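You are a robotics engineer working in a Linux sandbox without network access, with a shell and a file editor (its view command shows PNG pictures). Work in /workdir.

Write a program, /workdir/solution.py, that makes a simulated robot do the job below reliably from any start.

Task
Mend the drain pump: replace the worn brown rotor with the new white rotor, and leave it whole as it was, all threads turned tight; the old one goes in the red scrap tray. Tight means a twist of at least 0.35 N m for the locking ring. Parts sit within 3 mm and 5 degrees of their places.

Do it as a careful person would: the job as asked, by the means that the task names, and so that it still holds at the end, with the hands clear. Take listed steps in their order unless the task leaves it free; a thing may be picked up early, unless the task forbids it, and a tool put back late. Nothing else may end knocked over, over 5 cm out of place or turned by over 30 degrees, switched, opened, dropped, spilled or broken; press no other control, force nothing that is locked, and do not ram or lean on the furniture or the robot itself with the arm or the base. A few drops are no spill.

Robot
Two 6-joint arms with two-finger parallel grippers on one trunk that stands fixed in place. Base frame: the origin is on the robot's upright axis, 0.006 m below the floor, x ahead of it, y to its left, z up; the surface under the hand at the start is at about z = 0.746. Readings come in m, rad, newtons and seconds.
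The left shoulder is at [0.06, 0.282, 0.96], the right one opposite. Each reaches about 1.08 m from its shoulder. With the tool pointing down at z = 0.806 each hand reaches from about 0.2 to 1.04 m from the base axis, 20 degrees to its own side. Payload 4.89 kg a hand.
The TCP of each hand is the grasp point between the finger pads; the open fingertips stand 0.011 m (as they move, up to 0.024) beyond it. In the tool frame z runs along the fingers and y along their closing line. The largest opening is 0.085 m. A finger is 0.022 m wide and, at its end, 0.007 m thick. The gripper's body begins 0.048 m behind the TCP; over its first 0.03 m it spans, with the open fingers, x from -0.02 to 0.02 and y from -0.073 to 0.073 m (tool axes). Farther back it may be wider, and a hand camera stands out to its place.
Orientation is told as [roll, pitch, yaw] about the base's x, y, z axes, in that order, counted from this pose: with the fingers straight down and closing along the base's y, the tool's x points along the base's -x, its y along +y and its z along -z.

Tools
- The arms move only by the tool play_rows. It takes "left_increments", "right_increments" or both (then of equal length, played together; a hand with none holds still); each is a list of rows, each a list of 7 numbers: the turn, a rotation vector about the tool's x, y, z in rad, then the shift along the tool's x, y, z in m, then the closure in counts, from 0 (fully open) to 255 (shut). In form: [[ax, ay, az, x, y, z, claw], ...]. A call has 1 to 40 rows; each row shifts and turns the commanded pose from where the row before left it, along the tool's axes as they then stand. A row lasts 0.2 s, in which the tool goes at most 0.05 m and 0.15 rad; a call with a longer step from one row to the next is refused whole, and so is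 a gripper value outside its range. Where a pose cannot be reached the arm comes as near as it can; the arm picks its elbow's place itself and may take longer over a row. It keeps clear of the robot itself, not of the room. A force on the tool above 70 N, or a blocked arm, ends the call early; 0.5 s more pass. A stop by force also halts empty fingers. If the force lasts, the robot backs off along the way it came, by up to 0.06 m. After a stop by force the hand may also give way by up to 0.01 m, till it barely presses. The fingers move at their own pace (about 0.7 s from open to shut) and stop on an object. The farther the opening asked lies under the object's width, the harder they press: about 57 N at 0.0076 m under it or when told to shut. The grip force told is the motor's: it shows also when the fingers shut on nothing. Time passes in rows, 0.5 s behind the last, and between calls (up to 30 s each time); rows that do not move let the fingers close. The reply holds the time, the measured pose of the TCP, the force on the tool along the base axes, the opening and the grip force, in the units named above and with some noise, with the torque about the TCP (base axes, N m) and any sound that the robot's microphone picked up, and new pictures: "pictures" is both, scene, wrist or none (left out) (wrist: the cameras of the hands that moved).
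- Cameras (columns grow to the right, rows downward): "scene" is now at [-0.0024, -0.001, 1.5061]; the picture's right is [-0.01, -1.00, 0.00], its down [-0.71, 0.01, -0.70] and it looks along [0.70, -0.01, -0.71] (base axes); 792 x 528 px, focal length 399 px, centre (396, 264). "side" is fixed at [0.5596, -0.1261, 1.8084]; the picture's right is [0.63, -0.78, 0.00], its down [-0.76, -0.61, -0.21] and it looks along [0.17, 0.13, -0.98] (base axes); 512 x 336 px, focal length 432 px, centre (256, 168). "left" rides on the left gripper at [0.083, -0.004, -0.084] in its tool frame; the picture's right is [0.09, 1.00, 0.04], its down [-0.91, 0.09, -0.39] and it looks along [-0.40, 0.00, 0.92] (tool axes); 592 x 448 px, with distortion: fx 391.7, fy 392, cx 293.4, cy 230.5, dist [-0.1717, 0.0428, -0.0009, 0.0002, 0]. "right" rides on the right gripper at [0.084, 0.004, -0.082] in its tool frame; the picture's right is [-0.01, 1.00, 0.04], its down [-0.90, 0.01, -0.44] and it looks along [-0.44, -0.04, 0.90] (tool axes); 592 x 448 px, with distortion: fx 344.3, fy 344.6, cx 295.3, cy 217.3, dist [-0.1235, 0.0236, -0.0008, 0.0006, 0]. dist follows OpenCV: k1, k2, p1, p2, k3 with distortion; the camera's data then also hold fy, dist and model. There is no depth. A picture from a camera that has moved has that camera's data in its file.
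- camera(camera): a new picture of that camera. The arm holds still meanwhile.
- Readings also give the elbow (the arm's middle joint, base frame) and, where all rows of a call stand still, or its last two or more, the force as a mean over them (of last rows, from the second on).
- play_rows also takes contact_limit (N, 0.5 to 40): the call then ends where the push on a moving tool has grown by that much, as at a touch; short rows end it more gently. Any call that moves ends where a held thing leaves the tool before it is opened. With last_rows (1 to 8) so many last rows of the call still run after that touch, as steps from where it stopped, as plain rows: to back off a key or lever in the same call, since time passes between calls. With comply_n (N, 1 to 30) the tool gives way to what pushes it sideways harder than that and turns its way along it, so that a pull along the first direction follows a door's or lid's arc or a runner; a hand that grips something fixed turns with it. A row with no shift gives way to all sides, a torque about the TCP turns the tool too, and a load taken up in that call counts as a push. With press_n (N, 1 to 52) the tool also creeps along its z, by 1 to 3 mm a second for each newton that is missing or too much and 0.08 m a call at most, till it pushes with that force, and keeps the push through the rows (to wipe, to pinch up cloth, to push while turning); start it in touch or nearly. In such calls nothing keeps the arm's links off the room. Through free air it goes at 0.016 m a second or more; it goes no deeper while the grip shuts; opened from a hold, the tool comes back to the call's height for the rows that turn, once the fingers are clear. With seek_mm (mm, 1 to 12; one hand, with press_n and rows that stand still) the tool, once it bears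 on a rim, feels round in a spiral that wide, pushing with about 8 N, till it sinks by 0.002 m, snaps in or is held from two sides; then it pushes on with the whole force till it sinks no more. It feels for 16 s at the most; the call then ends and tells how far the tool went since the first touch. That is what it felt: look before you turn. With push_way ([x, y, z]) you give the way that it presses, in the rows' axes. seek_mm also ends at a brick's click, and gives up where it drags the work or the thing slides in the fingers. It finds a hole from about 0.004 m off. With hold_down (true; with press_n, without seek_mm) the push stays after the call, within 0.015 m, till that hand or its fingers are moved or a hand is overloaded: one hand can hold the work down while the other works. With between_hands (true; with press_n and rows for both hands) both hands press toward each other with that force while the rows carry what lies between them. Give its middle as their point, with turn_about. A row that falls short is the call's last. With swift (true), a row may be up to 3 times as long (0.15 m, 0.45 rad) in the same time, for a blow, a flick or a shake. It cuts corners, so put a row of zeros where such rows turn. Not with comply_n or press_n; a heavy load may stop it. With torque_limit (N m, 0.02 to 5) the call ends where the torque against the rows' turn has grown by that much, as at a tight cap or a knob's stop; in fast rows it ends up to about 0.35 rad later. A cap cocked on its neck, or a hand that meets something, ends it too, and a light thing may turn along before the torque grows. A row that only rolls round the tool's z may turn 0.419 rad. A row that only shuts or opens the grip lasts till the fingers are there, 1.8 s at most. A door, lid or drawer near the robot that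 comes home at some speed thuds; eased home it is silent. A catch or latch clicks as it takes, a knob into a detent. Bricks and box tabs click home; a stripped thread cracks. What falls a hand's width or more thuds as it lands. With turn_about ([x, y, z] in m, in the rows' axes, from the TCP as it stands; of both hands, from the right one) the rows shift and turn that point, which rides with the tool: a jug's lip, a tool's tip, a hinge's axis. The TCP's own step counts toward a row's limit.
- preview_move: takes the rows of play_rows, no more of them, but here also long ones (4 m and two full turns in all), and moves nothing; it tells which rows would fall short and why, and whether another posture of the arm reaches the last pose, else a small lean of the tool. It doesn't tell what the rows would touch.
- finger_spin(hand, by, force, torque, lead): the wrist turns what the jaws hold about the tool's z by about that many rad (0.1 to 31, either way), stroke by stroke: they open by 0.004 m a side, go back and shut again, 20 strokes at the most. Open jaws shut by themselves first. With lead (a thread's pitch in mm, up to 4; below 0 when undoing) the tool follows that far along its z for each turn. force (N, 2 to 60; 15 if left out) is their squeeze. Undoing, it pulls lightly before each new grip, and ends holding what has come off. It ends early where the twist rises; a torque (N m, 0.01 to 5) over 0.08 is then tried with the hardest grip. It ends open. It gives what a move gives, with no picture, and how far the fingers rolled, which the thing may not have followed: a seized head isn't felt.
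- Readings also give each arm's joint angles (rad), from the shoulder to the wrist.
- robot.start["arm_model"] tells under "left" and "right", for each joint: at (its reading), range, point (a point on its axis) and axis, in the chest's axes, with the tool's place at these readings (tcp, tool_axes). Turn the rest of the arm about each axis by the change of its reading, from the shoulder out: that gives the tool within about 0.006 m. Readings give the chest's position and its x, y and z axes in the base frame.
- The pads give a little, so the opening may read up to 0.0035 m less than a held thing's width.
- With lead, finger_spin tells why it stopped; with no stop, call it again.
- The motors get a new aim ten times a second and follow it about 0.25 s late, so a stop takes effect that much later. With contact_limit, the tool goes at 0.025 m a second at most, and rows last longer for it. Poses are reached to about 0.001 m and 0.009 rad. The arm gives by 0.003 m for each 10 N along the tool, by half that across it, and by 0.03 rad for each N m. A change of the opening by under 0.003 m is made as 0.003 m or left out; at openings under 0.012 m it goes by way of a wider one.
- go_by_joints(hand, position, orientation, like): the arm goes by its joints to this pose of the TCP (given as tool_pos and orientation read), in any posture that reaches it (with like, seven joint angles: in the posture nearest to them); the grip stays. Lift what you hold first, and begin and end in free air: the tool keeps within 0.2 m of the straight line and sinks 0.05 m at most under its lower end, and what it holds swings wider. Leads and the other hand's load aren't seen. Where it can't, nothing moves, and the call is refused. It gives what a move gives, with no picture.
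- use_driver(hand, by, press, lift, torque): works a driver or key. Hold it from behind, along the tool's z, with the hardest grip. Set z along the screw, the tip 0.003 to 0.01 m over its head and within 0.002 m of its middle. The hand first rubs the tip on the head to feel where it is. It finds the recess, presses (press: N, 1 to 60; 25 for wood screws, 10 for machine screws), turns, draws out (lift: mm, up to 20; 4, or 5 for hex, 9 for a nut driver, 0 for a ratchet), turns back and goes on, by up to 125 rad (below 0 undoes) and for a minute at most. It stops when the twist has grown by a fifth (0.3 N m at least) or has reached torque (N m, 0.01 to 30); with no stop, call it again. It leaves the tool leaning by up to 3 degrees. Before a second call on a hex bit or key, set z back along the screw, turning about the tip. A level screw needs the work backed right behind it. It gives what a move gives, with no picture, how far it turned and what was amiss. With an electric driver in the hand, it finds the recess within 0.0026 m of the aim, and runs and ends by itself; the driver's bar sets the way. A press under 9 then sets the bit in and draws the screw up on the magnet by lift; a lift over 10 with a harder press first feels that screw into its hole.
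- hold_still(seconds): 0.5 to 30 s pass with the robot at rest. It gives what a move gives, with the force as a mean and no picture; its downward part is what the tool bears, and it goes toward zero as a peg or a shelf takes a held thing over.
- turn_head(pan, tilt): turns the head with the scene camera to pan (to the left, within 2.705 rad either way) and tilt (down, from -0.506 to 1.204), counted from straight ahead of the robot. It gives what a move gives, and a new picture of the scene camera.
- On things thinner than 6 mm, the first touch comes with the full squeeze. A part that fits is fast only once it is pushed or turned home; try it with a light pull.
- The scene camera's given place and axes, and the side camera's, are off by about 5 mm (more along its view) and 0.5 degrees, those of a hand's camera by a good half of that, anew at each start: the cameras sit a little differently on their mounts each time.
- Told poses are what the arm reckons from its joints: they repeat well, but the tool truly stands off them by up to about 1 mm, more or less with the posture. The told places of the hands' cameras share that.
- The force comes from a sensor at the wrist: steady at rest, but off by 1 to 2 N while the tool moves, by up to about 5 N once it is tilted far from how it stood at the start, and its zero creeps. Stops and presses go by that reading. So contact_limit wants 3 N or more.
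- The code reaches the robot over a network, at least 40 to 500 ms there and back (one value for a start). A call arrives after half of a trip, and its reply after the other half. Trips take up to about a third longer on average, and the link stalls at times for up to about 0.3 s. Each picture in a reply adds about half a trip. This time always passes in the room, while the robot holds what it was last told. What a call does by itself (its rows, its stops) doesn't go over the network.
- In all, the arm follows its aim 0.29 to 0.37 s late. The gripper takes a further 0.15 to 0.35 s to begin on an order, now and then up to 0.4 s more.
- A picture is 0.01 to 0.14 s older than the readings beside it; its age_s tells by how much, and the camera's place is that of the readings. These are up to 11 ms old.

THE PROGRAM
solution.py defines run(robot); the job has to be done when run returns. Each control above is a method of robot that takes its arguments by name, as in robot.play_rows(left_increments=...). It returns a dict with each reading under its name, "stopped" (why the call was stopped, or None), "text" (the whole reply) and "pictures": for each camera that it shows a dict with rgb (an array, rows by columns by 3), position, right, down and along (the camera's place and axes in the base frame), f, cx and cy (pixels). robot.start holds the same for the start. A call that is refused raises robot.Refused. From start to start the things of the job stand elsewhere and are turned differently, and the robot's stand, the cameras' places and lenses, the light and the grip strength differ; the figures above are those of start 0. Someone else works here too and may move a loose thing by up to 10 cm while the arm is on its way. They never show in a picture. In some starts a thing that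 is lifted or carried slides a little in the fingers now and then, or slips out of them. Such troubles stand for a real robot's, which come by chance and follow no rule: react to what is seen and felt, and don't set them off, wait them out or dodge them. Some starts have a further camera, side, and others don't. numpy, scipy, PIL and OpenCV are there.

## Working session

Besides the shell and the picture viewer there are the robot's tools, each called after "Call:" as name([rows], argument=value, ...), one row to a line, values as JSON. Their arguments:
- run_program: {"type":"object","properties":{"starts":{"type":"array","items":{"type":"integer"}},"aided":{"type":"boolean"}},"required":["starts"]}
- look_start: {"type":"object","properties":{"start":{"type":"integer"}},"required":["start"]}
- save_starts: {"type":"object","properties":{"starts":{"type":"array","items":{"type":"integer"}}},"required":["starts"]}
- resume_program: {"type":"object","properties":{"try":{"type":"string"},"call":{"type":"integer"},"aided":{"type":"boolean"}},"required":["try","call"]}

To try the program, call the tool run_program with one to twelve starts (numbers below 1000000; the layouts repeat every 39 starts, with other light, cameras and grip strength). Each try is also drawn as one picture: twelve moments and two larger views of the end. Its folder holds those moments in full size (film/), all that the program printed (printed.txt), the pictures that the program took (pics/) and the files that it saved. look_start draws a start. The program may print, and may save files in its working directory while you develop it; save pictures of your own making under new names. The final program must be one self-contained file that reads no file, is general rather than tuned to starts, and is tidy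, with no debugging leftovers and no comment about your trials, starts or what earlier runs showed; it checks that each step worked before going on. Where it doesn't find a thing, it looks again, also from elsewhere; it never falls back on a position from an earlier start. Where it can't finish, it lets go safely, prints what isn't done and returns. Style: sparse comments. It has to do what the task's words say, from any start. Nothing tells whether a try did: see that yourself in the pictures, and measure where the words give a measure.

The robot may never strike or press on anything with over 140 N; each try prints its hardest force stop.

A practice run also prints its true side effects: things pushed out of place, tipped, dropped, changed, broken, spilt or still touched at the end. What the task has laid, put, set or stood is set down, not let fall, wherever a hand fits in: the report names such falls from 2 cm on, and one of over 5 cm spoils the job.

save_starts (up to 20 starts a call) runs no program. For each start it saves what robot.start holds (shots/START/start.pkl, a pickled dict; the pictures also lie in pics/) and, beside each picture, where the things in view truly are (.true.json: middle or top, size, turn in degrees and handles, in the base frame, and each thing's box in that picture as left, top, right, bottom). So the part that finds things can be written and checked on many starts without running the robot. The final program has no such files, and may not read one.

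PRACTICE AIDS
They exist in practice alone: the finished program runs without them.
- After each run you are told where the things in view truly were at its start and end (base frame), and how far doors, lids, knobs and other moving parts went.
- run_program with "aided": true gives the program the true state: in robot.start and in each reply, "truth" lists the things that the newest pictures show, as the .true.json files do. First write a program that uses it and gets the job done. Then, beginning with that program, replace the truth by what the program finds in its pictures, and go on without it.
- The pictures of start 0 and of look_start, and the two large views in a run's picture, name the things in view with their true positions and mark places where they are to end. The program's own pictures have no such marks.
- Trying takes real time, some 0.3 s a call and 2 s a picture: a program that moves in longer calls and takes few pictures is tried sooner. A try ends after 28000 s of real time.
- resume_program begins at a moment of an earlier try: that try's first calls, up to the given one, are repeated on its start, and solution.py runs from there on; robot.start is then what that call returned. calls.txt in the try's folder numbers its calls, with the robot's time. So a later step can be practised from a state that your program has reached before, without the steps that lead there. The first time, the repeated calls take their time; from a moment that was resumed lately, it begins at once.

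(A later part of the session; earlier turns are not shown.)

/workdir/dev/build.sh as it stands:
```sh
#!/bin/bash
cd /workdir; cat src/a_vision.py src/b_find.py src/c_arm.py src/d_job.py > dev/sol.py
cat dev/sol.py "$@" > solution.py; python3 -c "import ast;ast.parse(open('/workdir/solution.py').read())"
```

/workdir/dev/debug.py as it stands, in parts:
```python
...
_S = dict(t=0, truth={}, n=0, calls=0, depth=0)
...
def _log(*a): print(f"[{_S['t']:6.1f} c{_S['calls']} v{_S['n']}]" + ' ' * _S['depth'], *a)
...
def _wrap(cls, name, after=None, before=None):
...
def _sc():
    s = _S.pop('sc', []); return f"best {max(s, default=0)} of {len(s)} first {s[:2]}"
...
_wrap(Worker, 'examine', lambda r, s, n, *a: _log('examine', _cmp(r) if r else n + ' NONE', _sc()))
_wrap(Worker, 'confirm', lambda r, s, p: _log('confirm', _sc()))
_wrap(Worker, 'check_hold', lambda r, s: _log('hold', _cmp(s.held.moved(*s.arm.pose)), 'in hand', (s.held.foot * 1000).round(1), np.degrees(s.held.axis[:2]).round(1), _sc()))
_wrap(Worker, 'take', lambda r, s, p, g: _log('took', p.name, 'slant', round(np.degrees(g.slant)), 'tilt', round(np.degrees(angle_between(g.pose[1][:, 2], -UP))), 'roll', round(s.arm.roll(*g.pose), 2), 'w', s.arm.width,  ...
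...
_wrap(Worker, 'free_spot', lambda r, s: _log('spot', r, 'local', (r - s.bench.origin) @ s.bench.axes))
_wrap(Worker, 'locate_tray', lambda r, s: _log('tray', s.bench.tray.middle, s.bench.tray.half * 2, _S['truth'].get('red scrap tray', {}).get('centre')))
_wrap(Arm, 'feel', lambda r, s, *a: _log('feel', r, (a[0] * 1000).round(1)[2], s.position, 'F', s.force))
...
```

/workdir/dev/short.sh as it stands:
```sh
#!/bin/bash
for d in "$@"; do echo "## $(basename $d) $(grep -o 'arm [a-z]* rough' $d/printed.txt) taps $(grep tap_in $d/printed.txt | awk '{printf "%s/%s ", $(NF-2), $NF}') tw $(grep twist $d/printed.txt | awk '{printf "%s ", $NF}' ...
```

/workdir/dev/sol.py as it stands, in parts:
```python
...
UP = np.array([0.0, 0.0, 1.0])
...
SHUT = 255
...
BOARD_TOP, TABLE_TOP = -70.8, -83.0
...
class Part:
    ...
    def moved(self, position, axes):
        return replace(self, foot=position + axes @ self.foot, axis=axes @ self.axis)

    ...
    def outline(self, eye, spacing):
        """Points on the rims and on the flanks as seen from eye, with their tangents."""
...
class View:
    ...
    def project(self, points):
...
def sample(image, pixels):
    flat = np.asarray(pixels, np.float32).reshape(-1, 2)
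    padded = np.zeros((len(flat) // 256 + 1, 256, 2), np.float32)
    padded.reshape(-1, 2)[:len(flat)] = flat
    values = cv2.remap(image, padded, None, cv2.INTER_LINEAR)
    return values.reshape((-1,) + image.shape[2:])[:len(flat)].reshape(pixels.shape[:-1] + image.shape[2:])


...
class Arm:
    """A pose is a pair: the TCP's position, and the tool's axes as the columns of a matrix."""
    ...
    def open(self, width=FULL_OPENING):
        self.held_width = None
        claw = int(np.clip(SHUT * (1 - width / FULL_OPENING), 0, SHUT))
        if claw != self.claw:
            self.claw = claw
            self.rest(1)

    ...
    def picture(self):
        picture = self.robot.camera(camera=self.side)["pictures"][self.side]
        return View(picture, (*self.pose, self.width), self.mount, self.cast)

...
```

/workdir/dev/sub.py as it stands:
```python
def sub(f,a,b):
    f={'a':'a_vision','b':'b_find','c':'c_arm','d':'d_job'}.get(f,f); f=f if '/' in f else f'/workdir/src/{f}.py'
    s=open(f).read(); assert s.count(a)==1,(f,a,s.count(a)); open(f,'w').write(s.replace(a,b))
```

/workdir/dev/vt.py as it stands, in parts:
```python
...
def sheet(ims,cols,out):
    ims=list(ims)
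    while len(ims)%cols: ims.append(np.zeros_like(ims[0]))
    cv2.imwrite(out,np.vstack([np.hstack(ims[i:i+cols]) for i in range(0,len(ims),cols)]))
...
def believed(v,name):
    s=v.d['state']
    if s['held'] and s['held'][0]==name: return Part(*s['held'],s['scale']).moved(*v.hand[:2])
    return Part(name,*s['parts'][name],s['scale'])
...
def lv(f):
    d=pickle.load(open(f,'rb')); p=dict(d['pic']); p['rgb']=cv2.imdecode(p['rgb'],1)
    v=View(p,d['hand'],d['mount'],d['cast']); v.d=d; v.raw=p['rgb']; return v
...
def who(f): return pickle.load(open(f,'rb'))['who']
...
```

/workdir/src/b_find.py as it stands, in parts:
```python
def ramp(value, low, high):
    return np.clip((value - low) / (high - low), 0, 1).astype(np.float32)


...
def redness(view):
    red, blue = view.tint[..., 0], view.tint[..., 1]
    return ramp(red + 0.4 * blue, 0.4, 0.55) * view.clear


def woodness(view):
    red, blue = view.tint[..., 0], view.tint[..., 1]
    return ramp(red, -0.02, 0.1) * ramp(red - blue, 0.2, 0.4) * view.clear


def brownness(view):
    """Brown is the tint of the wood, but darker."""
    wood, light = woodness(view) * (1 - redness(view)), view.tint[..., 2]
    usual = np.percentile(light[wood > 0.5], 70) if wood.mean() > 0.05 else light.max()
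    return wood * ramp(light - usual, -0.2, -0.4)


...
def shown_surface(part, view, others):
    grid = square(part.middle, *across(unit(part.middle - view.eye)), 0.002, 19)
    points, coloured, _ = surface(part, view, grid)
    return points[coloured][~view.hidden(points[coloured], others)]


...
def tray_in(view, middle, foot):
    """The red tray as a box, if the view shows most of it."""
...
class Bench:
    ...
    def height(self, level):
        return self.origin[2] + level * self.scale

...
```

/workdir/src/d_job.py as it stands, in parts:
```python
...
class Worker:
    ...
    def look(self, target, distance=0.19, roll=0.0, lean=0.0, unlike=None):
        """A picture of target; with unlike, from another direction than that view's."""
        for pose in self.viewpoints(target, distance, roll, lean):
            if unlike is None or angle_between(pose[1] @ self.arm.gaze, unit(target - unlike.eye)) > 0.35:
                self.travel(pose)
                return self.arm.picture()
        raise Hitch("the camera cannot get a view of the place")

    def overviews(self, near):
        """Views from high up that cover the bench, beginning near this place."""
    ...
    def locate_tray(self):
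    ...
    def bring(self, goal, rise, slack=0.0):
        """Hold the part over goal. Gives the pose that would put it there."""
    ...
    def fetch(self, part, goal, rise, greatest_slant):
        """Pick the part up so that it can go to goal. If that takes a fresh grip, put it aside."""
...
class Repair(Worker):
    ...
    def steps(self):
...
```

View /workdir/tmp/s25.png

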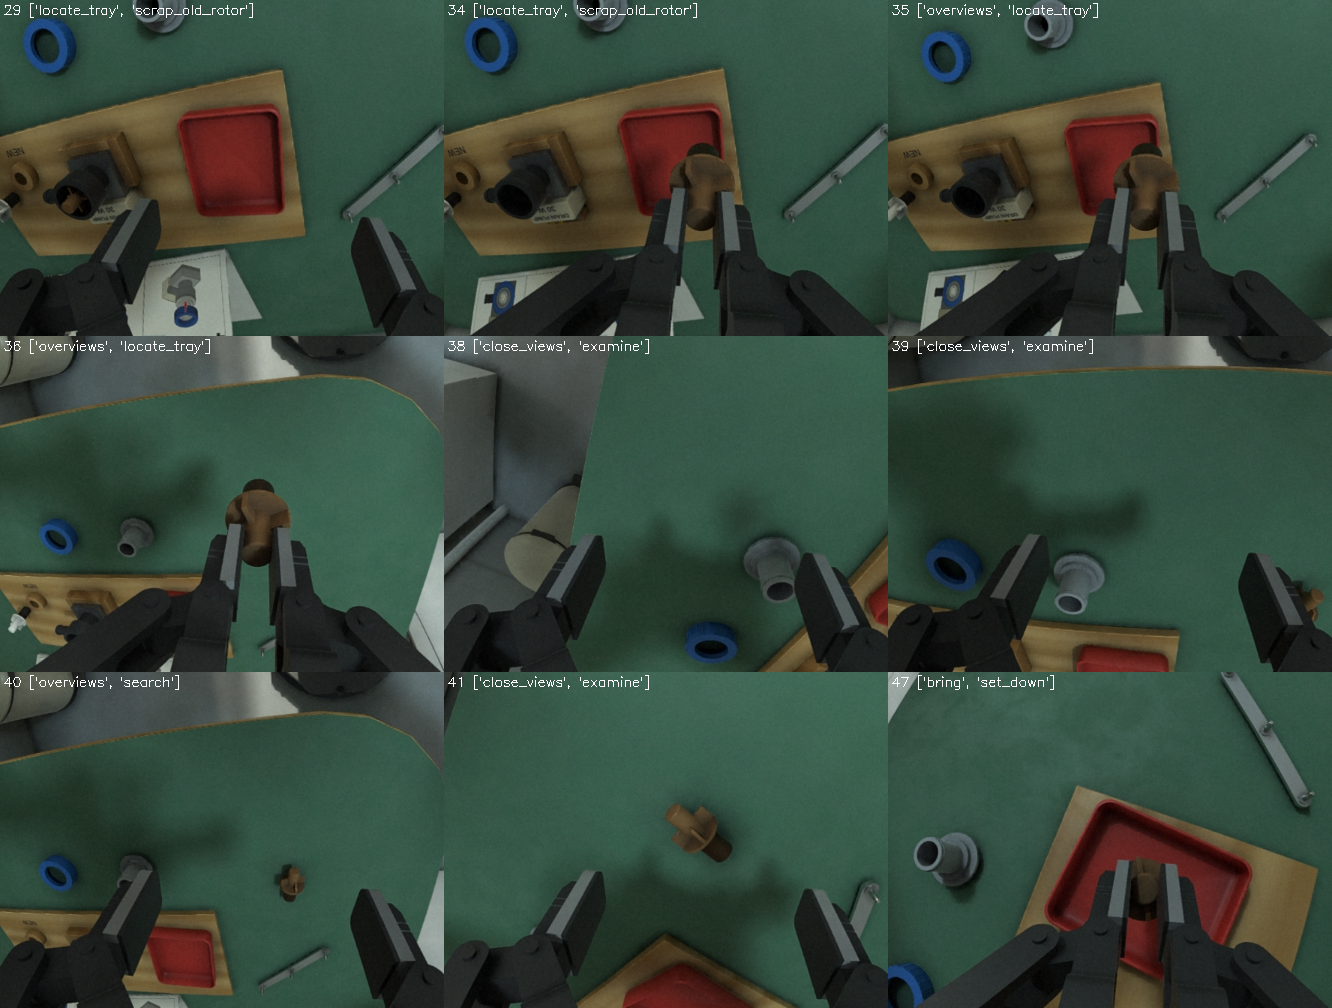

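```bash
cd /workdir && cat > dev/t4.py <<'E'
from vt import *
import glob
for d in sorted(glob.glob('/workdir/runs/02[45]*')):
    out=[]
    for f in sorted(glob.glob(d+'/v*.pkl')):
        w=who(f)
        if w[0] in('check_hold','confirm') and 'scrap_old_rotor' in w:
            v=lv(f); p=believed(v,'old rotor')
            s=v.d['state']; hous=Part('housing',s['origin'],UP,s['scale'])
            px=v.project(shown_surface(p,v,[hous])); t=sample(v.tint,px)[sample(v.clear,px)>0.99]
            out.append(np.median(t,0))
    T=s['tints']
    print(d[-7:],'wood',T['wood'].round(2),'table',T['table'].round(2),'rotor-wood',*[(o-T['wood']).round(2) for o in (out[0],out[2],out[-1])],'sd',(np.percentile(t,84,0)-np.percentile(t,16,0))[:2].round(2)/2)
E
cd dev && ./py t4.py
```

```text
start10 wood [ 0.23 -0.24  4.58] table [-0.15 -0.08  4.5 ] rotor-wood [ 0.05  0.06 -0.9 ] [ 0.05  0.03 -0.73] [ 0.05  0.04 -0.74] sd [0.03 0.04]
start11 wood [ 0.22 -0.32  4.64] table [-0.2  -0.15  4.31] rotor-wood [ 0.06  0.05 -1.02] [ 0.07  0.04 -0.68] [ 0.06  0.04 -0.61] sd [0.02  0.035]
start12 wood [ 0.21 -0.28  4.55] table [-0.24 -0.09  4.44] rotor-wood [ 0.05 -0.   -1.03] [ 0.06 -0.   -0.69] [ 0.05  0.01 -0.68] sd [0.035 0.05 ]
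start21 wood [ 0.18 -0.29  4.56] table [-0.29 -0.07  4.28] rotor-wood [ 0.05  0.01 -1.32] [ 0.06 -0.06 -1.  ] [ 0.07 -0.07 -1.13] sd [0.025 0.05 ]
start29 wood [ 0.26 -0.3   4.33] table [-0.22 -0.09  4.12] rotor-wood [ 0.02  0.09 -0.95] [ 0.04  0.02 -1.02] [ 0.05 -0.   -1.14] sd [0.035 0.06 ]
start36 wood [ 0.19 -0.35  4.63] table [-0.21 -0.05  4.36] rotor-wood [ 0.05 -0.   -0.98] [ 0.06 -0.03 -0.53] [ 0.07 -0.05 -0.67] sd [0.025 0.055]
_start4 wood [ 0.21 -0.25  4.58] table [-0.36 -0.18  4.26] rotor-wood [ 0.07 -0.03 -1.15] [ 0.08 -0.06 -0.76] [ 0.07 -0.05 -0.75] sd [0.025 0.045]
_start5 wood [ 0.23 -0.24  4.76] table [-0.22 -0.13  4.48] rotor-wood [ 0.03 -0.03 -1.  ] [ 0.03 -0.05 -0.47] [ 0.04 -0.06 -0.78] sd [0.025 0.035]
_start6 wood [ 0.19 -0.38  4.75] table [-0.3  -0.16  4.46] rotor-wood [ 0.04  0.09 -0.89] [ 0.06  0.05 -0.7 ] [ 0.06  0.05 -0.79] sd [0.02  0.055]
_start7 wood [ 0.2  -0.33  4.43] table [-0.29 -0.09  4.27] rotor-wood [ 0.06  0.05 -1.21] [ 0.05  0.04 -0.79] [ 0.07  0.04 -0.8 ] sd [0.025 0.045]
_start8 wood [ 0.31 -0.27  4.43] table [-0.2  -0.24  4.13] rotor-wood [ 0.03  0.07 -1.04] [ 0.03  0.02 -0.74] [ 0.05  0.02 -0.91] sd [0.03  0.055]
_start9 wood [ 0.17 -0.24  4.41] table [-0.22 -0.09  4.15] rotor-wood [ 0.07  0.   -0.97] [ 0.09 -0.03 -0.54] [ 0.08 -0.05 -0.8 ] sd [0.035 0.07 ]
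start14 wood [ 0.25 -0.27  4.4 ] table [-0.24  0.01  4.29] rotor-wood [ 0.04  0.08 -0.86] [ 0.04  0.04 -0.58] [ 0.06  0.04 -0.8 ] sd [0.03  0.065]
start15 wood [ 0.19 -0.31  4.47] table [-0.27 -0.06  4.17] rotor-wood [ 0.1   0.03 -0.93] [ 0.1   0.   -0.66] [ 0.1  -0.   -0.64] sd [0.025 0.045]
start16 wood [ 0.2  -0.27  4.71] table [-0.2  -0.03  4.45] rotor-wood [ 0.03  0.03 -0.95] [ 0.04 -0.01 -0.82] [ 0.04 -0.   -0.82] sd [0.02 0.04]
start17 wood [ 0.24 -0.25  4.53] table [-0.19 -0.06  4.3 ] rotor-wood [ 0.06  0.06 -1.06] [ 0.06  0.03 -0.62] [ 0.07  0.02 -1.02] sd [0.025 0.055]
start20 wood [ 0.2  -0.24  4.65] table [-0.22 -0.04  4.44] rotor-wood [ 0.04  0.11 -1.03] [ 0.06  0.09 -0.51] [ 0.1   0.07 -0.68] sd [0.035 0.045]
start22 wood [ 0.22 -0.22  4.64] table [-0.32 -0.03  4.31] rotor-wood [ 0.02 -0.04 -1.01] [ 0.04 -0.08 -0.64] [ 0.03 -0.06 -0.65] sd [0.025 0.07 ]
start23 wood [ 0.26 -0.32  4.69] table [-0.21 -0.25  4.45] rotor-wood [ 0.04 -0.05 -0.91] [ 0.04 -0.05 -0.53] [ 0.04 -0.07 -0.77] sd [0.02  0.035]
start24 wood [ 0.2  -0.31  4.39] table [-0.36 -0.21  4.27] rotor-wood [ 0.03  0.08 -0.93] [ 0.14 -0.03 -0.42] [ 0.06  0.04 -0.67] sd [0.035 0.075]
start25 wood [ 0.19 -0.3   4.67] table [-0.36 -0.1   4.33] rotor-wood [ 0.07  0.09 -0.96] [ 0.09  0.01 -0.78] [ 0.06  0.09 -0.89] sd [0.075 0.05 ]
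start26 wood [ 0.25 -0.33  4.57] table [-0.26 -0.14  4.43] rotor-wood [ 0.09  0.11 -1.03] [ 0.17  0.05 -0.35] [ 0.11  0.1  -0.77] sd [0.04 0.05]
start27 wood [ 0.24 -0.24  4.57] table [-0.3  -0.1   4.31] rotor-wood [ 0.04  0.08 -0.95] [ 0.03  0.03 -0.66] [ 0.04  0.04 -0.62] sd [0.02  0.045]
start28 wood [ 0.2  -0.22  4.66] table [-0.24 -0.06  4.3 ] rotor-wood [ 0.05  0.01 -1.04] [ 0.06 -0.01 -0.68] [ 0.06 -0.   -0.82] sd [0.02  0.055]
```

```bash
cd /workdir && cat > dev/e1.py <<'E'
from sub import sub
sub('b','''            return woodness(view) * (1 - redness(view))
        own''','''            return brownness(view)
        own''')
sub('a','''                pixels = self.project(position + corners @ axes.T).round().astype(np.int32)
                cv2.fillConvexPoly(self.clear, cv2.convexHull(pixels), 0)
''','''                self.mask(position + corners @ axes.T)

    def mask(self, points):
        cv2.fillConvexPoly(self.clear, cv2.convexHull(self.project(points).round().astype(np.int32)), 0)
''')
sub('b','''def tray_in(view, middle, foot):
    """The red tray as a box, if the view shows most of it."""''','''def tray_in(view, middle, foot, least_share=0.5):
    """The red tray as a box, if the view shows enough of it."""''')
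sub('b','best, tray = 0.5, None','best, tray = least_share, None')
sub('d','''        foot = bench.height(BOARD_TOP)
        near = bench.tray.middle if bench.tray else self.arm.position
        tray = bench.tray and tray_in(self.look(near, 0.32), near, foot)
        views = self.overviews(near)
''','''        foot = bench.height(BOARD_TOP)
        near = bench.tray.middle if bench.tray else self.arm.position
        if self.held:
            view = self.arm.picture()
            view.mask(self.held.moved(*self.arm.pose).outline(view.eye, 0.005)[0])
            tray = tray_in(view, near, foot, 0.3)
        else:
            tray = bench.tray and tray_in(self.look(near, 0.32), near, foot)
        views = self.overviews(near)
''')
sub('d','''        if self.fetch(rotor, goal, 0.045, 0.8):
            self.locate_tray()''','''        if self.fetch(rotor, goal, 0.045, 0.8):
            self.bring(goal, 0.045, 0.01)
            self.locate_tray()''')
E
cd dev && ./py e1.py && cd .. && dev/build.sh dev/debug.py && cat > dev/t5.py <<'E'
from vt import *
import glob
ims=[]
for d in sorted(glob.glob('/workdir/runs/02[45]*')):
    fs=[f for f in sorted(glob.glob(d+'/v*.pkl')) if (w:=who(f))[0]=='check_hold' and 'scrap_old_rotor' in w]
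    v=lv(fs[-1]); p=believed(v,'old rotor'); s=v.d['state']
    v.mask(p.outline(v.eye,0.005)[0])
    t=np.array(v.d['truth']['red scrap tray']['centre'])
    sh=None
    for least in (0.7,0.6,0.5,0.4,0.3,0.2):
        b=tray_in(v,t,s['origin'][2]+BOARD_TOP*s['scale'],least)
        if b: break
    print(d[-7:],least,b and ((b.middle-t)*1000).round(), end=' | ')
    # brownness of the rotor in the last look
    f=[f for f in sorted(glob.glob(d+'/v*.pkl')) if 'scrap_old_rotor' in (w:=who(f)) and 'examine' in w]
    o=[]
    for g in (f[0],f[1],fs[0],fs[-1],f[-2],f[-1]):
        v=lv(g); p=believed(v,'old rotor'); hous=Part('housing',v.d['state']['origin'],UP,s['scale'])
        px=v.project(shown_surface(p,v,[hous])); o.append((sample(brownness(v),px).mean(),sample(woodness(v)*(1-redness(v)),px).mean()))
    print(np.array(o).T.round(2).tolist().__repr__().replace('0000','')[:0],*np.array(o).T.round(2))
    if len(ims)<8:
        v=lv(f[-1]); ims+= [cv2.resize(v.raw[:,:,::-1],(370,280)),cv2.resize(np.dstack([brownness(v)*255]*3).astype(np.uint8),(370,280))]
sheet(ims,4,'/workdir/tmp/br.png')
E
cd dev && ./py t5.py
```

```text
start10 0.5 [6. 3. 2.] |  [0.73 0.76 0.93 0.97 0.74 0.79] [0.87 0.85 0.96 0.99 0.94 0.95]
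start11 0.7 [0. 0. 1.] |  [0.81 0.81 0.81 0.93 0.8  0.81] [0.9  0.91 0.99 1.   0.96 0.97]
start12 0.6 [0. 0. 2.] |  [0.78 0.77 0.76 0.96 0.81 0.78] [0.89 0.89 0.97 0.99 0.96 0.95]
start21 0.5 [3. 3. 3.] |  [0.7  0.66 0.82 0.83 0.69 0.81] [0.93 0.7  0.97 0.99 0.96 0.97]
start29 0.6 [ 3.  3. -0.] |  [0.67 0.62 0.93 0.91 0.88 0.83] [0.89 0.78 0.97 0.98 0.96 0.95]
start36 0.7 [0. 0. 1.] |  [0.87 0.89 0.97 0.93 0.84 0.9 ] [0.93 0.91 0.97 1.   0.97 0.98]
_start4 0.6 [3. 6. 1.] |  [0.84 0.85 0.9  0.99 0.91 0.9 ] [0.88 0.88 0.98 0.99 0.95 0.93]
_start5 0.5 [-3.  3.  2.] |  [0.78 0.81 0.39 0.99 0.75 0.84] [0.92 0.93 0.95 0.99 0.98 0.99]
_start6 0.7 [0. 0. 1.] |  [0.84 0.81 0.97 0.99 0.74 0.84] [0.93 0.91 0.99 0.99 0.98 0.97]
_start7 0.6 [3. 0. 0.] |  [0.79 0.79 0.84 0.98 0.76 0.85] [0.89 0.87 0.96 0.99 0.97 0.98]
_start8 0.6 [ 3.  3. -0.] |  [0.85 0.91 0.68 0.96 0.92 0.91] [0.89 0.93 0.98 0.96 0.93 0.92]
_start9 0.6 [ 0.  0. -0.] |  [0.71 0.71 0.49 0.99 0.88 0.89] [0.89 0.84 0.95 0.99 1.   0.99]
start14 0.6 [3. 3. 2.] |  [0.67 0.71 0.81 0.92 0.7  0.73] [0.86 0.87 0.97 0.94 0.97 0.98]
start15 0.7 [ 0. -3.  1.] |  [0.7  0.71 0.82 0.93 0.69 0.75] [0.89 0.87 0.98 1.   0.96 0.97]
start16 0.7 [-3. -3.  1.] |  [0.84 0.83 0.92 0.98 0.76 0.85] [0.89 0.88 0.99 0.99 0.96 0.98]
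start17 0.5 [0. 3. 1.] |  [0.89 0.85 0.53 0.99 0.79 0.84] [0.92 0.91 0.94 0.99 0.95 0.94]
start20 0.6 [0. 0. 3.] |  [0.56 0.63 0.74 0.93 0.76 0.81] [0.72 0.76 0.89 0.96 0.96 0.96]
start22 0.5 [6. 0. 2.] |  [0.76 0.73 0.79 0.96 0.75 0.77] [0.87 0.84 0.99 1.   0.99 0.99]
start23 0.6 [3. 3. 2.] |  [0.81 0.81 0.84 0.97 0.73 0.75] [0.95 0.94 0.99 1.   0.95 0.95]
start24 0.5 [ 3. -3.  2.] |  [0.64 0.65 0.42 0.98 0.75 0.81] [0.78 0.76 0.99 0.99 0.96 0.97]
start25 0.3 [ 3. -3.  1.] |  [0.72 0.73 0.93 0.91 0.73 0.79] [0.85 0.86 0.96 0.91 0.96 0.95]
start26 0.7 [ 0. -3.  2.] |  [0.82 0.82 0.25 0.97 0.68 0.76] [0.93 0.91 0.98 0.97 0.9  0.92]
start27 0.6 [0. 0. 1.] |  [0.73 0.76 0.94 0.97 0.85 0.9 ] [0.86 0.84 0.94 0.97 0.93 0.94]
start28 0.6 [-3.  0.  0.] |  [0.79 0.81 0.91 0.97 0.88 0.9 ] [0.83 0.85 0.96 0.98 0.96 0.98]
```

View /workdir/tmp/br.png

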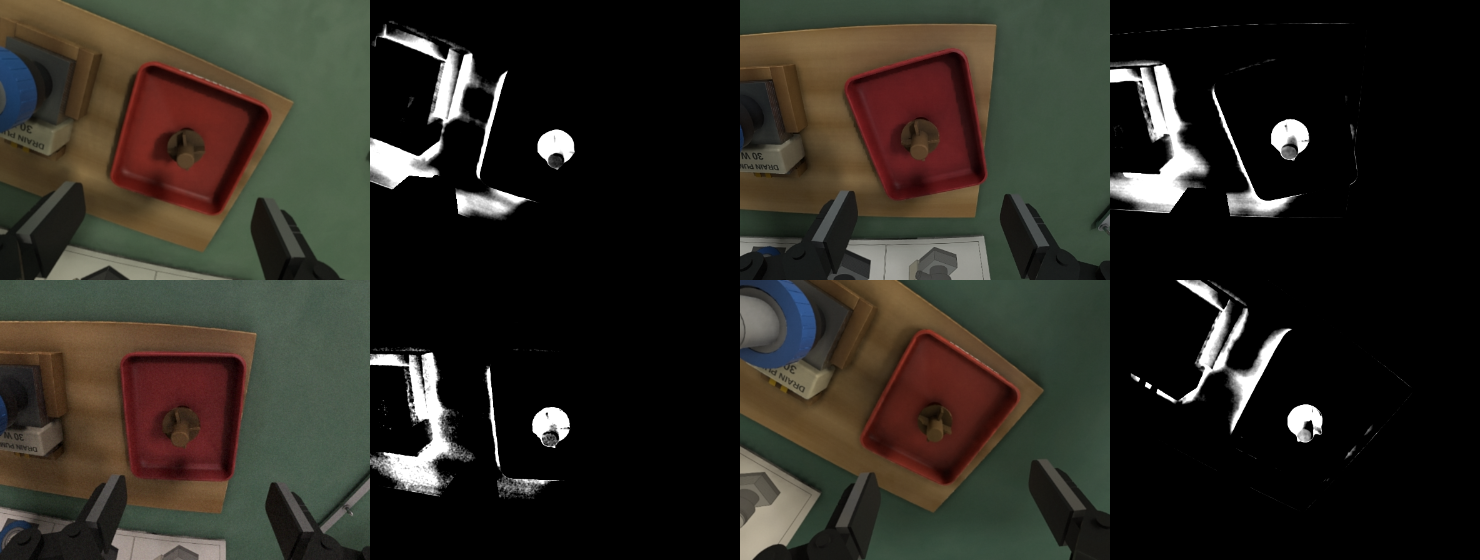

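```bash
cd /workdir && cat > dev/e1.py <<'E'
from sub import sub
sub('b','ramp(light - usual, -0.2, -0.4)','ramp(light - usual, -0.15, -0.35)')
sub('d','tray_in(view, near, foot, 0.3)','tray_in(view, near, foot, 0.25)')
sub('/workdir/dev/debug.py',"_wrap(Worker, 'confirm', lambda r, s, p: _log('confirm', _sc()))\n","")
E
cd dev && ./py e1.py && cd .. && cat > dev/inject.py <<'E'

# ---- debug: let parts go in mid-carry
_MAXH, _MAXV = 16, 330
_play = Arm.play
def _dropping(s, steps, **k):
    w = _S.get('w')
    rng = _S.setdefault('rng', np.random.default_rng(int(np.asarray(s.robot.start['pictures']['scene']['rgb']).sum()) + _SEED))
    import inspect
    stack = [f.function for f in inspect.stack(0)]
    if w and w.held and s.held_width and 'travel' in stack and len(steps) > 6 and 'recover' not in stack:
        key = w.held.name, 'insert' in stack
        done = _S.setdefault('dropped', set())
        if key not in done:
            done.add(key)
            if rng.random() < _P.get(key[0], 0):
                n = rng.integers(2, len(steps) - 1)
                _play(s, steps[:n], **k)
                width, s.held_width = s.held_width, None
                _log('INJECT drop', key, w.held.moved(*s.pose).middle)
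                s.open(width + 0.02); s.claw = SHUT; s.held_width = width
                return _play(s, [np.zeros(6)])
    return _play(s, steps, **k)
Arm.play = _dropping
_SEED = 0
_P = {'ring': 0.35, 'cover': 0.35, 'old rotor': 0.8, 'new rotor': 0.7}
E
sed -i 's/"While\\|Not done\\|ABORT/"While\\|INJECT\\|Not done\\|ABORT/' dev/short.sh; dev/build.sh dev/debug.py dev/inject.py
```

```text
(no output)
```

Call:
run_program(starts=[30,31,33,34,35,37,38,18], aided=true)

```text
start 30: the program ran to its end; ended at 1799 s after 724 calls; force stops 0; side effects: pump worn was dropped, not set down; picture: runs/026_start30/film.png
truly, at the start (base frame, m): white rotor middle [0.899, -0.094, 0.781], turned -16.0 degrees; pump cover middle [0.793, 0.019, 0.84], turned -49.0 degrees; locking ring middle [0.793, 0.019, 0.826], turned -49.0 degrees; worn brown rotor middle [0.793, 0.019, 0.809], turned -49.0 degrees; red scrap tray top [0.697, 0.144, 0.758], turned 139.0 degrees; long silver link middle [0.573, 0.403, 0.755], turned -119.0 degrees; red scrap tray middle [0.697, 0.144, 0.768], turned 139.0 degrees; pump motor middle [0.813, 0.024, 0.79], turned -49.0 degrees
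truly, at the end (base frame, m): white rotor middle [0.899, -0.094, 0.781], turned -16.0 degrees; pump cover middle [0.742, -0.186, 0.763], turned -45.0 degrees; locking ring middle [0.666, -0.07, 0.751], turned 156.0 degrees; worn brown rotor middle [0.718, 0.058, 0.769], turned 76.0 degrees; red scrap tray top [0.697, 0.144, 0.758], turned 139.0 degrees; red scrap tray middle [0.697, 0.144, 0.768], turned 139.0 degrees; pump motor middle [0.813, 0.024, 0.79], turned -48.0 degrees; pump work board middle [0.821, 0.044, 0.758], turned -49.0 degrees; drain pump leaflet middle [0.959, 0.283, 0.875], turned -39.0 degrees; long silver link middle [0.573, 0.403, 0.755], turned -119.0 degrees

start 31: the program ran to its end; ended at 986 s after 451 calls; force stops 0; side effects: none; picture: runs/026_start31/film.png
truly, at the start (base frame, m): white rotor middle [0.908, -0.245, 0.786], turned -17.0 degrees; pump cover middle [0.826, -0.087, 0.852], turned -49.0 degrees; locking ring middle [0.826, -0.087, 0.837], turned -118.0 degrees; red scrap tray top [0.743, 0.068, 0.76], turned -58.0 degrees; red scrap tray middle [0.743, 0.068, 0.769], turned -58.0 degrees; long silver link middle [0.663, 0.317, 0.754], turned -159.0 degrees; pump motor middle [0.848, -0.082, 0.795], turned -49.0 degrees; pump work board middle [0.858, -0.059, 0.76], turned -49.0 degrees
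truly, at the end (base frame, m): white rotor middle [0.827, -0.086, 0.817], turned 11.0 degrees; pump cover middle [0.65, -0.096, 0.763], turned -74.0 degrees; locking ring middle [0.708, -0.201, 0.752], turned 125.0 degrees; worn brown rotor middle [0.748, 0.069, 0.79], turned -49.0 degrees; red scrap tray top [0.743, 0.068, 0.76], turned -58.0 degrees; pump motor middle [0.848, -0.081, 0.795], turned -49.0 degrees; pump work board middle [0.858, -0.059, 0.76], turned -49.0 degrees; red scrap tray middle [0.743, 0.068, 0.769], turned -58.0 degrees

start 33: the program ran to its end; ended at 838 s after 404 calls; force stops 0; side effects: none; picture: runs/026_start33/film.png
truly, at the start (base frame, m): white rotor middle [0.891, -0.266, 0.772], turned 66.0 degrees; pump cover middle [0.85, -0.089, 0.851], turned -44.0 degrees; locking ring middle [0.85, -0.089, 0.835], turned -44.0 degrees; worn brown rotor middle [0.85, -0.089, 0.816], turned -44.0 degrees; red scrap tray top [0.726, 0.028, 0.757], turned 115.0 degrees; long silver link middle [0.583, 0.315, 0.754], turned -151.0 degrees; red scrap tray middle [0.726, 0.028, 0.766], turned 115.0 degrees
truly, at the end (base frame, m): white rotor middle [0.851, -0.088, 0.816], turned 107.0 degrees; pump cover middle [0.851, -0.088, 0.851], turned -18.0 degrees; locking ring middle [0.851, -0.089, 0.835], turned -79.0 degrees; worn brown rotor middle [0.731, 0.03, 0.788], turned -44.0 degrees; red scrap tray top [0.727, 0.029, 0.757], turned 115.0 degrees; pump motor middle [0.873, -0.082, 0.794], turned -45.0 degrees; pump work board middle [0.88, -0.058, 0.758], turned -44.0 degrees; red scrap tray middle [0.727, 0.029, 0.766], turned 115.0 degrees; long silver link middle [0.583, 0.315, 0.754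], turned -151.0 degrees

start 34: the program ran to its end; ended at 852 s after 441 calls; force stops 0; side effects: none; picture: runs/026_start34/film.png
truly, at the start (base frame, m): white rotor middle [0.827, -0.273, 0.791], turned -171.0 degrees; pump cover middle [0.751, -0.109, 0.853], turned -51.0 degrees; locking ring middle [0.751, -0.109, 0.838], turned -51.0 degrees; red scrap tray top [0.661, 0.022, 0.766], turned 142.0 degrees; long silver link middle [0.636, 0.246, 0.762], turned -164.0 degrees; red scrap tray middle [0.661, 0.022, 0.775], turned 142.0 degrees; pump motor middle [0.772, -0.105, 0.8], turned -51.0 degrees; pump work board middle [0.782, -0.084, 0.766], turned -51.0 degrees; drain pump leaflet middle [0.945, 0.185, 0.883], turned -50.0 degrees
truly, at the end (base frame, m): white rotor middle [0.751, -0.109, 0.821], turned -155.0 degrees; pump cover middle [0.751, -0.108, 0.853], turned -52.0 degrees; locking ring middle [0.751, -0.109, 0.838], turned 84.0 degrees; worn brown rotor middle [0.664, 0.02, 0.795], turned -81.0 degrees; red scrap tray top [0.661, 0.022, 0.766], turned 142.0 degrees; pump motor middle [0.772, -0.105, 0.8], turned -52.0 degrees; pump work board middle [0.782, -0.084, 0.766], turned -51.0 degrees; red scrap tray middle [0.661, 0.022, 0.775], turned 142.0 degrees

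start 35: the program ran to its end; ended at 609 s after 336 calls; force stops 0; side effects: pump worn was dropped, not set down; picture: runs/026_start35/film.png
truly, at the start (base frame, m): white rotor middle [0.875, -0.125, 0.782], turned 112.0 degrees; pump cover middle [0.78, 0.024, 0.845], turned -41.0 degrees; locking ring middle [0.78, 0.024, 0.83], turned 86.0 degrees; red scrap tray top [0.669, 0.151, 0.756], turned 149.0 degrees; long silver link middle [0.569, 0.441, 0.751], turned 171.0 degrees; red scrap tray middle [0.669, 0.151, 0.765], turned 149.0 degrees; drain pump leaflet middle [0.922, 0.311, 0.873], turned -39.0 degrees; pump motor middle [0.801, 0.032, 0.791], turned -41.0 degrees; pump work board middle [0.807, 0.054, 0.756], turned -41.0 degrees
truly, at the end (base frame, m): white rotor middle [0.781, 0.024, 0.812], turned -160.0 degrees; pump cover middle [0.781, 0.024, 0.845], turned -53.0 degrees; locking ring middle [0.781, 0.024, 0.83], turned 130.0 degrees; worn brown rotor middle [0.673, 0.169, 0.773], turned 15.0 degrees; red scrap tray top [0.67, 0.151, 0.756], turned 149.0 degrees; pump motor middle [0.801, 0.031, 0.791], turned -42.0 degrees; pump work board middle [0.807, 0.055, 0.756], turned -41.0 degrees; red scrap tray middle [0.67, 0.151, 0.765], turned 149.0 degrees; long silver link middle [0.569, 0.441, 0.751], turned 171.0 degrees

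start 37: the program ran to its end; ended at 876 s after 418 calls; force stops 0; side effects: none; picture: runs/026_start37/film.png
truly, at the start (base frame, m): white rotor middle [0.842, -0.154, 0.783], turned 154.0 degrees; pump cover middle [0.778, -0.016, 0.845], turned -48.0 degrees; locking ring middle [0.778, -0.016, 0.831], turned 123.0 degrees; red scrap tray top [0.685, 0.12, 0.759], turned -51.0 degrees; red scrap tray middle [0.685, 0.12, 0.768], turned -51.0 degrees; long silver link middle [0.608, 0.386, 0.754], turned -94.0 degrees; pump motor middle [0.799, -0.011, 0.792], turned -48.0 degrees; pump work board middle [0.808, 0.011, 0.758], turned -48.0 degrees
truly, at the end (base frame, m): white rotor middle [0.779, -0.015, 0.812], turned 144.0 degrees; pump cover middle [0.779, -0.015, 0.845], turned -34.0 degrees; locking ring middle [0.779, -0.015, 0.83], turned 143.0 degrees; worn brown rotor middle [0.686, 0.121, 0.787], turned -49.0 degrees; red scrap tray top [0.686, 0.121, 0.759], turned -52.0 degrees; pump motor middle [0.799, -0.01, 0.792], turned -49.0 degrees; pump work board middle [0.808, 0.011, 0.758], turned -49.0 degrees; red scrap tray middle [0.686, 0.121, 0.768], turned -52.0 degrees; long silver link middle [0.608, 0.386, 0.754], turned -94.0 degrees

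start 38: the program ran to its end; ended at 661 s after 292 calls; force stops 0; side effects: none; picture: runs/026_start38/film.png
truly, at the start (base frame, m): white rotor middle [0.856, -0.229, 0.785], turned 9.0 degrees; pump cover middle [0.784, -0.096, 0.849], turned -44.0 degrees; locking ring middle [0.784, -0.096, 0.834], turned -44.0 degrees; worn brown rotor middle [0.784, -0.096, 0.816], turned -44.0 degrees; red scrap tray top [0.669, 0.017, 0.76], turned 136.0 degrees; red scrap tray middle [0.669, 0.017, 0.769], turned 136.0 degrees; long silver link middle [0.63, 0.275, 0.755], turned 167.0 degrees; pump motor middle [0.805, -0.089, 0.794], turned -44.0 degrees; pump work board middle [0.812, -0.066, 0.759], turned -44.0 degrees
truly, at the end (base frame, m): white rotor middle [0.785, -0.096, 0.816], turned 7.0 degrees; pump cover middle [0.784, -0.096, 0.849], turned -47.0 degrees; locking ring middle [0.784, -0.096, 0.834], turned -107.0 degrees; worn brown rotor middle [0.67, 0.016, 0.789], turned -45.0 degrees; red scrap tray top [0.67, 0.017, 0.76], turned 135.0 degrees; pump motor middle [0.805, -0.089, 0.794], turned -45.0 degrees; pump work board middle [0.813, -0.066, 0.759], turned -44.0 degrees; red scrap tray middle [0.67, 0.017, 0.769], turned 135.0 degrees

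start 18: the program ran to its end; ended at 1855 s after 714 calls; force stops 0; side effects: pump worn was dropped, not set down; pump cover was dropped, not set down; picture: runs/026_start18/film.png
truly, at the start (base frame, m): white rotor middle [0.786, -0.283, 0.762], turned 132.0 degrees; pump cover middle [0.753, -0.082, 0.85], turned -50.0 degrees; locking ring middle [0.753, -0.082, 0.834], turned -50.0 degrees; red scrap tray top [0.669, 0.05, 0.762], turned 130.0 degrees; red scrap tray middle [0.669, 0.05, 0.771], turned 130.0 degrees; long silver link middle [0.564, 0.325, 0.759], turned -147.0 degrees; pump motor middle [0.774, -0.077, 0.796], turned -50.0 degrees; pump work board middle [0.783, -0.056, 0.762], turned -50.0 degrees
truly, at the end (base frame, m): white rotor middle [0.786, -0.283, 0.762], turned 132.0 degrees; pump cover middle [0.555, -0.061, 0.768], turned -54.0 degrees; locking ring middle [0.62, -0.168, 0.754], turned 155.0 degrees; red scrap tray top [0.669, 0.05, 0.762], turned 130.0 degrees; red scrap tray middle [0.669, 0.05, 0.771], turned 130.0 degrees; long silver link middle [0.564, 0.325, 0.759], turned -147.0 degrees
```

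```bash
cd /workdir && W=150 dev/short.sh runs/026* | awk '{k=$0; sub(/^\[[^]]*\]/,"",k); sub(/best.*/,"",k); if (k==p) {n++; next} if (n) print "   (+" n " alike)"; n=0; p=k; print}'
```

```text
## 026_start18 arm right rough taps  tw -0.01  minscore 0 0 0 
[ 189.9 c89 v25] INJECT drop ('cover', False) [ 0.5547 -0.0615  0.9076]
[ 191.6 c90 v25]    ! heard: thud
While trying to take off the cover: the part slipped out of the fingers.
[ 228.5 c113 v33] INJECT drop ('old rotor', False) [ 0.7503 -0.0774  0.8729]
While trying to put the worn rotor in the scrap tray: the part slipped out of the fingers.
[ 245.2 c123 v36] examine old rotor NONE best 0.2 of 31 first [0.0, 0.0]
   (+26 alike)
While trying to put the worn rotor in the scrap tray: the old rotor is nowhere to be seen.
[ 620.6 c263 v106] examine old rotor NONE best 0.26 of 26 first [0.16, 0.1]
   (+28 alike)
While trying to put the worn rotor in the scrap tray: the old rotor is nowhere to be seen.
[1013.9 c409 v179] examine old rotor NONE best 0.23 of 26 first [0.09, 0.12]
   (+29 alike)
While trying to put the worn rotor in the scrap tray: the old rotor is nowhere to be seen.
[1422.4 c559 v254] examine old rotor NONE best 0.24 of 26 first [0.14, 0.09]
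   (+28 alike)
While trying to put the worn rotor in the scrap tray: the old rotor is nowhere to be seen.
[1824.0 c705 v327] examine old rotor NONE best 0.19 of 26 first [0.11, 0.15]
   (+2 alike)
ABORT
## 026_start30 arm right rough taps  tw -0.02  minscore 0.06 0.08 0.1 
[ 128.7 c60 v16] INJECT drop ('ring', False) [0.7898 0.0166 0.9122]
While trying to take off the locking ring: the part slipped out of the fingers.
[ 148.5 c69 v18] examine ring NONE best 0.31 of 30 first [0.0, 0.0]
   (+2 alike)
[ 313.0 c155 v49] INJECT drop ('old rotor', False) [0.7332 0.1004 0.8625]
While trying to put the worn rotor in the scrap tray: the part slipped out of the fingers.
[ 329.1 c165 v52] examine old rotor NONE best 0.23 of 31 first [0.06, 0.07]
   (+27 alike)
While trying to put the worn rotor in the scrap tray: the old rotor is nowhere to be seen.
[ 702.2 c309 v124] examine old rotor NONE best 0.17 of 25 first [0.03, 0.14]
   (+26 alike)
While trying to put the worn rotor in the scrap tray: the old rotor is nowhere to be seen.
[1060.3 c447 v193] examine old rotor NONE best 0.2 of 24 first [0.14, 0.03]
   (+28 alike)
While trying to put the worn rotor in the scrap tray: the old rotor is nowhere to be seen.
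[1444.3 c593 v266] examine old rotor NONE best 0.16 of 27 first [0.08, 0.1]
   (+26 alike)
While trying to put the worn rotor in the scrap tray: the old rotor is nowhere to be seen.
ABORT
## 026_start31 arm right rough taps -5.4/2  tw -0.01  minscore 0.12 0.12 0.14 
[ 138.5 c56 v16] INJECT drop ('ring', False) [ 0.7086 -0.1719  0.9263]
[ 140.4 c57 v16]    ! heard: thud
While trying to take off the locking ring: the part slipped out of the fingers.
[ 194.2 c81 v24] INJECT drop ('cover', False) [ 0.7788 -0.0877  0.9123]
While trying to take off the cover: the part slipped out of the fingers.
[ 209.2 c89 v26] examine cover NONE best 0.27 of 22 first [0.01, 0.01]
   (+8 alike)
[ 447.3 c184 v68] INJECT drop ('new rotor', True) [ 0.8507 -0.1341  0.8807]
While trying to put in the new rotor: the part slipped out of the fingers.
[ 576.1 c240 v86]    ! stopped in row 26 (right hand): the held thing left the tool
While trying to put back the cover: the part slipped out of the fingers.
Not done: put back the cover; screw the locking ring tight; check the scrap tray; take the hand clear.
## 026_start33 arm right rough taps -4.8/2 -2.0/2 -2.3/2  tw -0.02 0.15 0.26 0.47 0.4 0.34 0.53 0.39 0.55 0.54 0.57 0.64  minscore 0.5 0.5 0.52 
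[ 143.8 c60 v16] INJECT drop ('ring', False) [ 0.8384 -0.1001  0.9278]
While trying to take off the locking ring: the part slipped out of the fingers.
[ 319.3 c148 v49] INJECT drop ('new rotor', True) [ 0.8626 -0.1413  0.8782]
While trying to put in the new rotor: the part slipped out of the fingers.
[ 427.3 c197 v64] INJECT drop ('cover', True) [ 0.7525 -0.2898  0.8763]
While trying to put back the cover: the part slipped out of the fingers.
## 026_start34 arm right rough taps -3.7/2 -1.6/2 -1.7/2  tw -0.04 0.39 0.48 0.54 0.63  minscore 0.09 0.12 0.25 
[ 224.3 c114 v34] INJECT drop ('old rotor', False) [ 0.7403 -0.0959  0.875 ]
While trying to put the worn rotor in the scrap tray: the part slipped out of the fingers.
[ 240.0 c124 v37] examine old rotor NONE best 0.34 of 33 first [0.03, 0.02]
   (+2 alike)
[ 352.6 c183 v61] INJECT drop ('new rotor', True) [ 0.7737 -0.1578  0.8796]
While trying to put in the new rotor: the part slipped out of the fingers.
[ 372.3 c195 v65] examine new rotor NONE best 0.25 of 22 first [0.0, 0.0]
   (+3 alike)
While trying to put back the cover: the cover is no longer where it was.
[ 559.5 c289 v99] INJECT drop ('ring', True) [ 0.7103 -0.1472  0.9264]
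While trying to screw the locking ring tight: the part slipped out of the fingers.
## 026_start35 arm right rough taps -4.3/2 -4.8/18 -2.1/2  tw 0.0 0.34 0.41 0.49 0.53 0.38 0.28 0.45 0.56 0.68  minscore 0.34 0.5 0.5 
[ 131.8 c61 v16] INJECT drop ('ring', False) [ 0.6787 -0.0992  0.8581]
[ 133.0 c62 v16]    ! heard: thud
While trying to take off the locking ring: the part slipped out of the fingers.
[ 181.1 c86 v24] INJECT drop ('cover', False) [ 0.5842 -0.0184  0.847 ]
While trying to take off the cover: the part slipped out of the fingers.
[ 218.3 c109 v32] INJECT drop ('old rotor', False) [0.6741 0.1461 0.8657]
While trying to put the worn rotor in the scrap tray: the part slipped out of the fingers.
[ 232.9 c119 v35] examine old rotor NONE best 0.34 of 31 first [0.08, 0.08]
[ 278.8 c144 v45] INJECT drop ('new rotor', True) [0.7829 0.0205 0.8711]
While trying to put in the new rotor: the part slipped out of the fingers.
## 026_start37 arm right rough taps -3.3/2 -2.0/18 -2.6/2  tw -0.01 0.24 0.29 0.37 0.46 0.5 0.39 0.37 0.43 0.59 0.6  minscore 0.0 0.6 0.61 
[ 141.0 c59 v16] INJECT drop ('ring', False) [ 0.7527 -0.0392  0.9163]
While trying to take off the locking ring: the part slipped out of the fingers.
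[ 163.9 c68 v18] examine ring NONE best 0.0 of 6 first [0.0, 0.0]
[ 328.6 c150 v50] INJECT drop ('new rotor', True) [ 0.836  -0.14    0.8707]
While trying to put in the new rotor: the part slipped out of the fingers.
[ 427.6 c199 v65] INJECT drop ('cover', True) [ 0.5897 -0.0458  0.9053]
[ 429.3 c200 v65]    ! heard: thud
While trying to put back the cover: the part slipped out of the fingers.
## 026_start38 arm right rough taps -5.0/2 -1.9/2 -2.7/10  tw -0.01 0.22 0.34 0.39 0.39 0.68  minscore 0.57 0.64 0.68 
```

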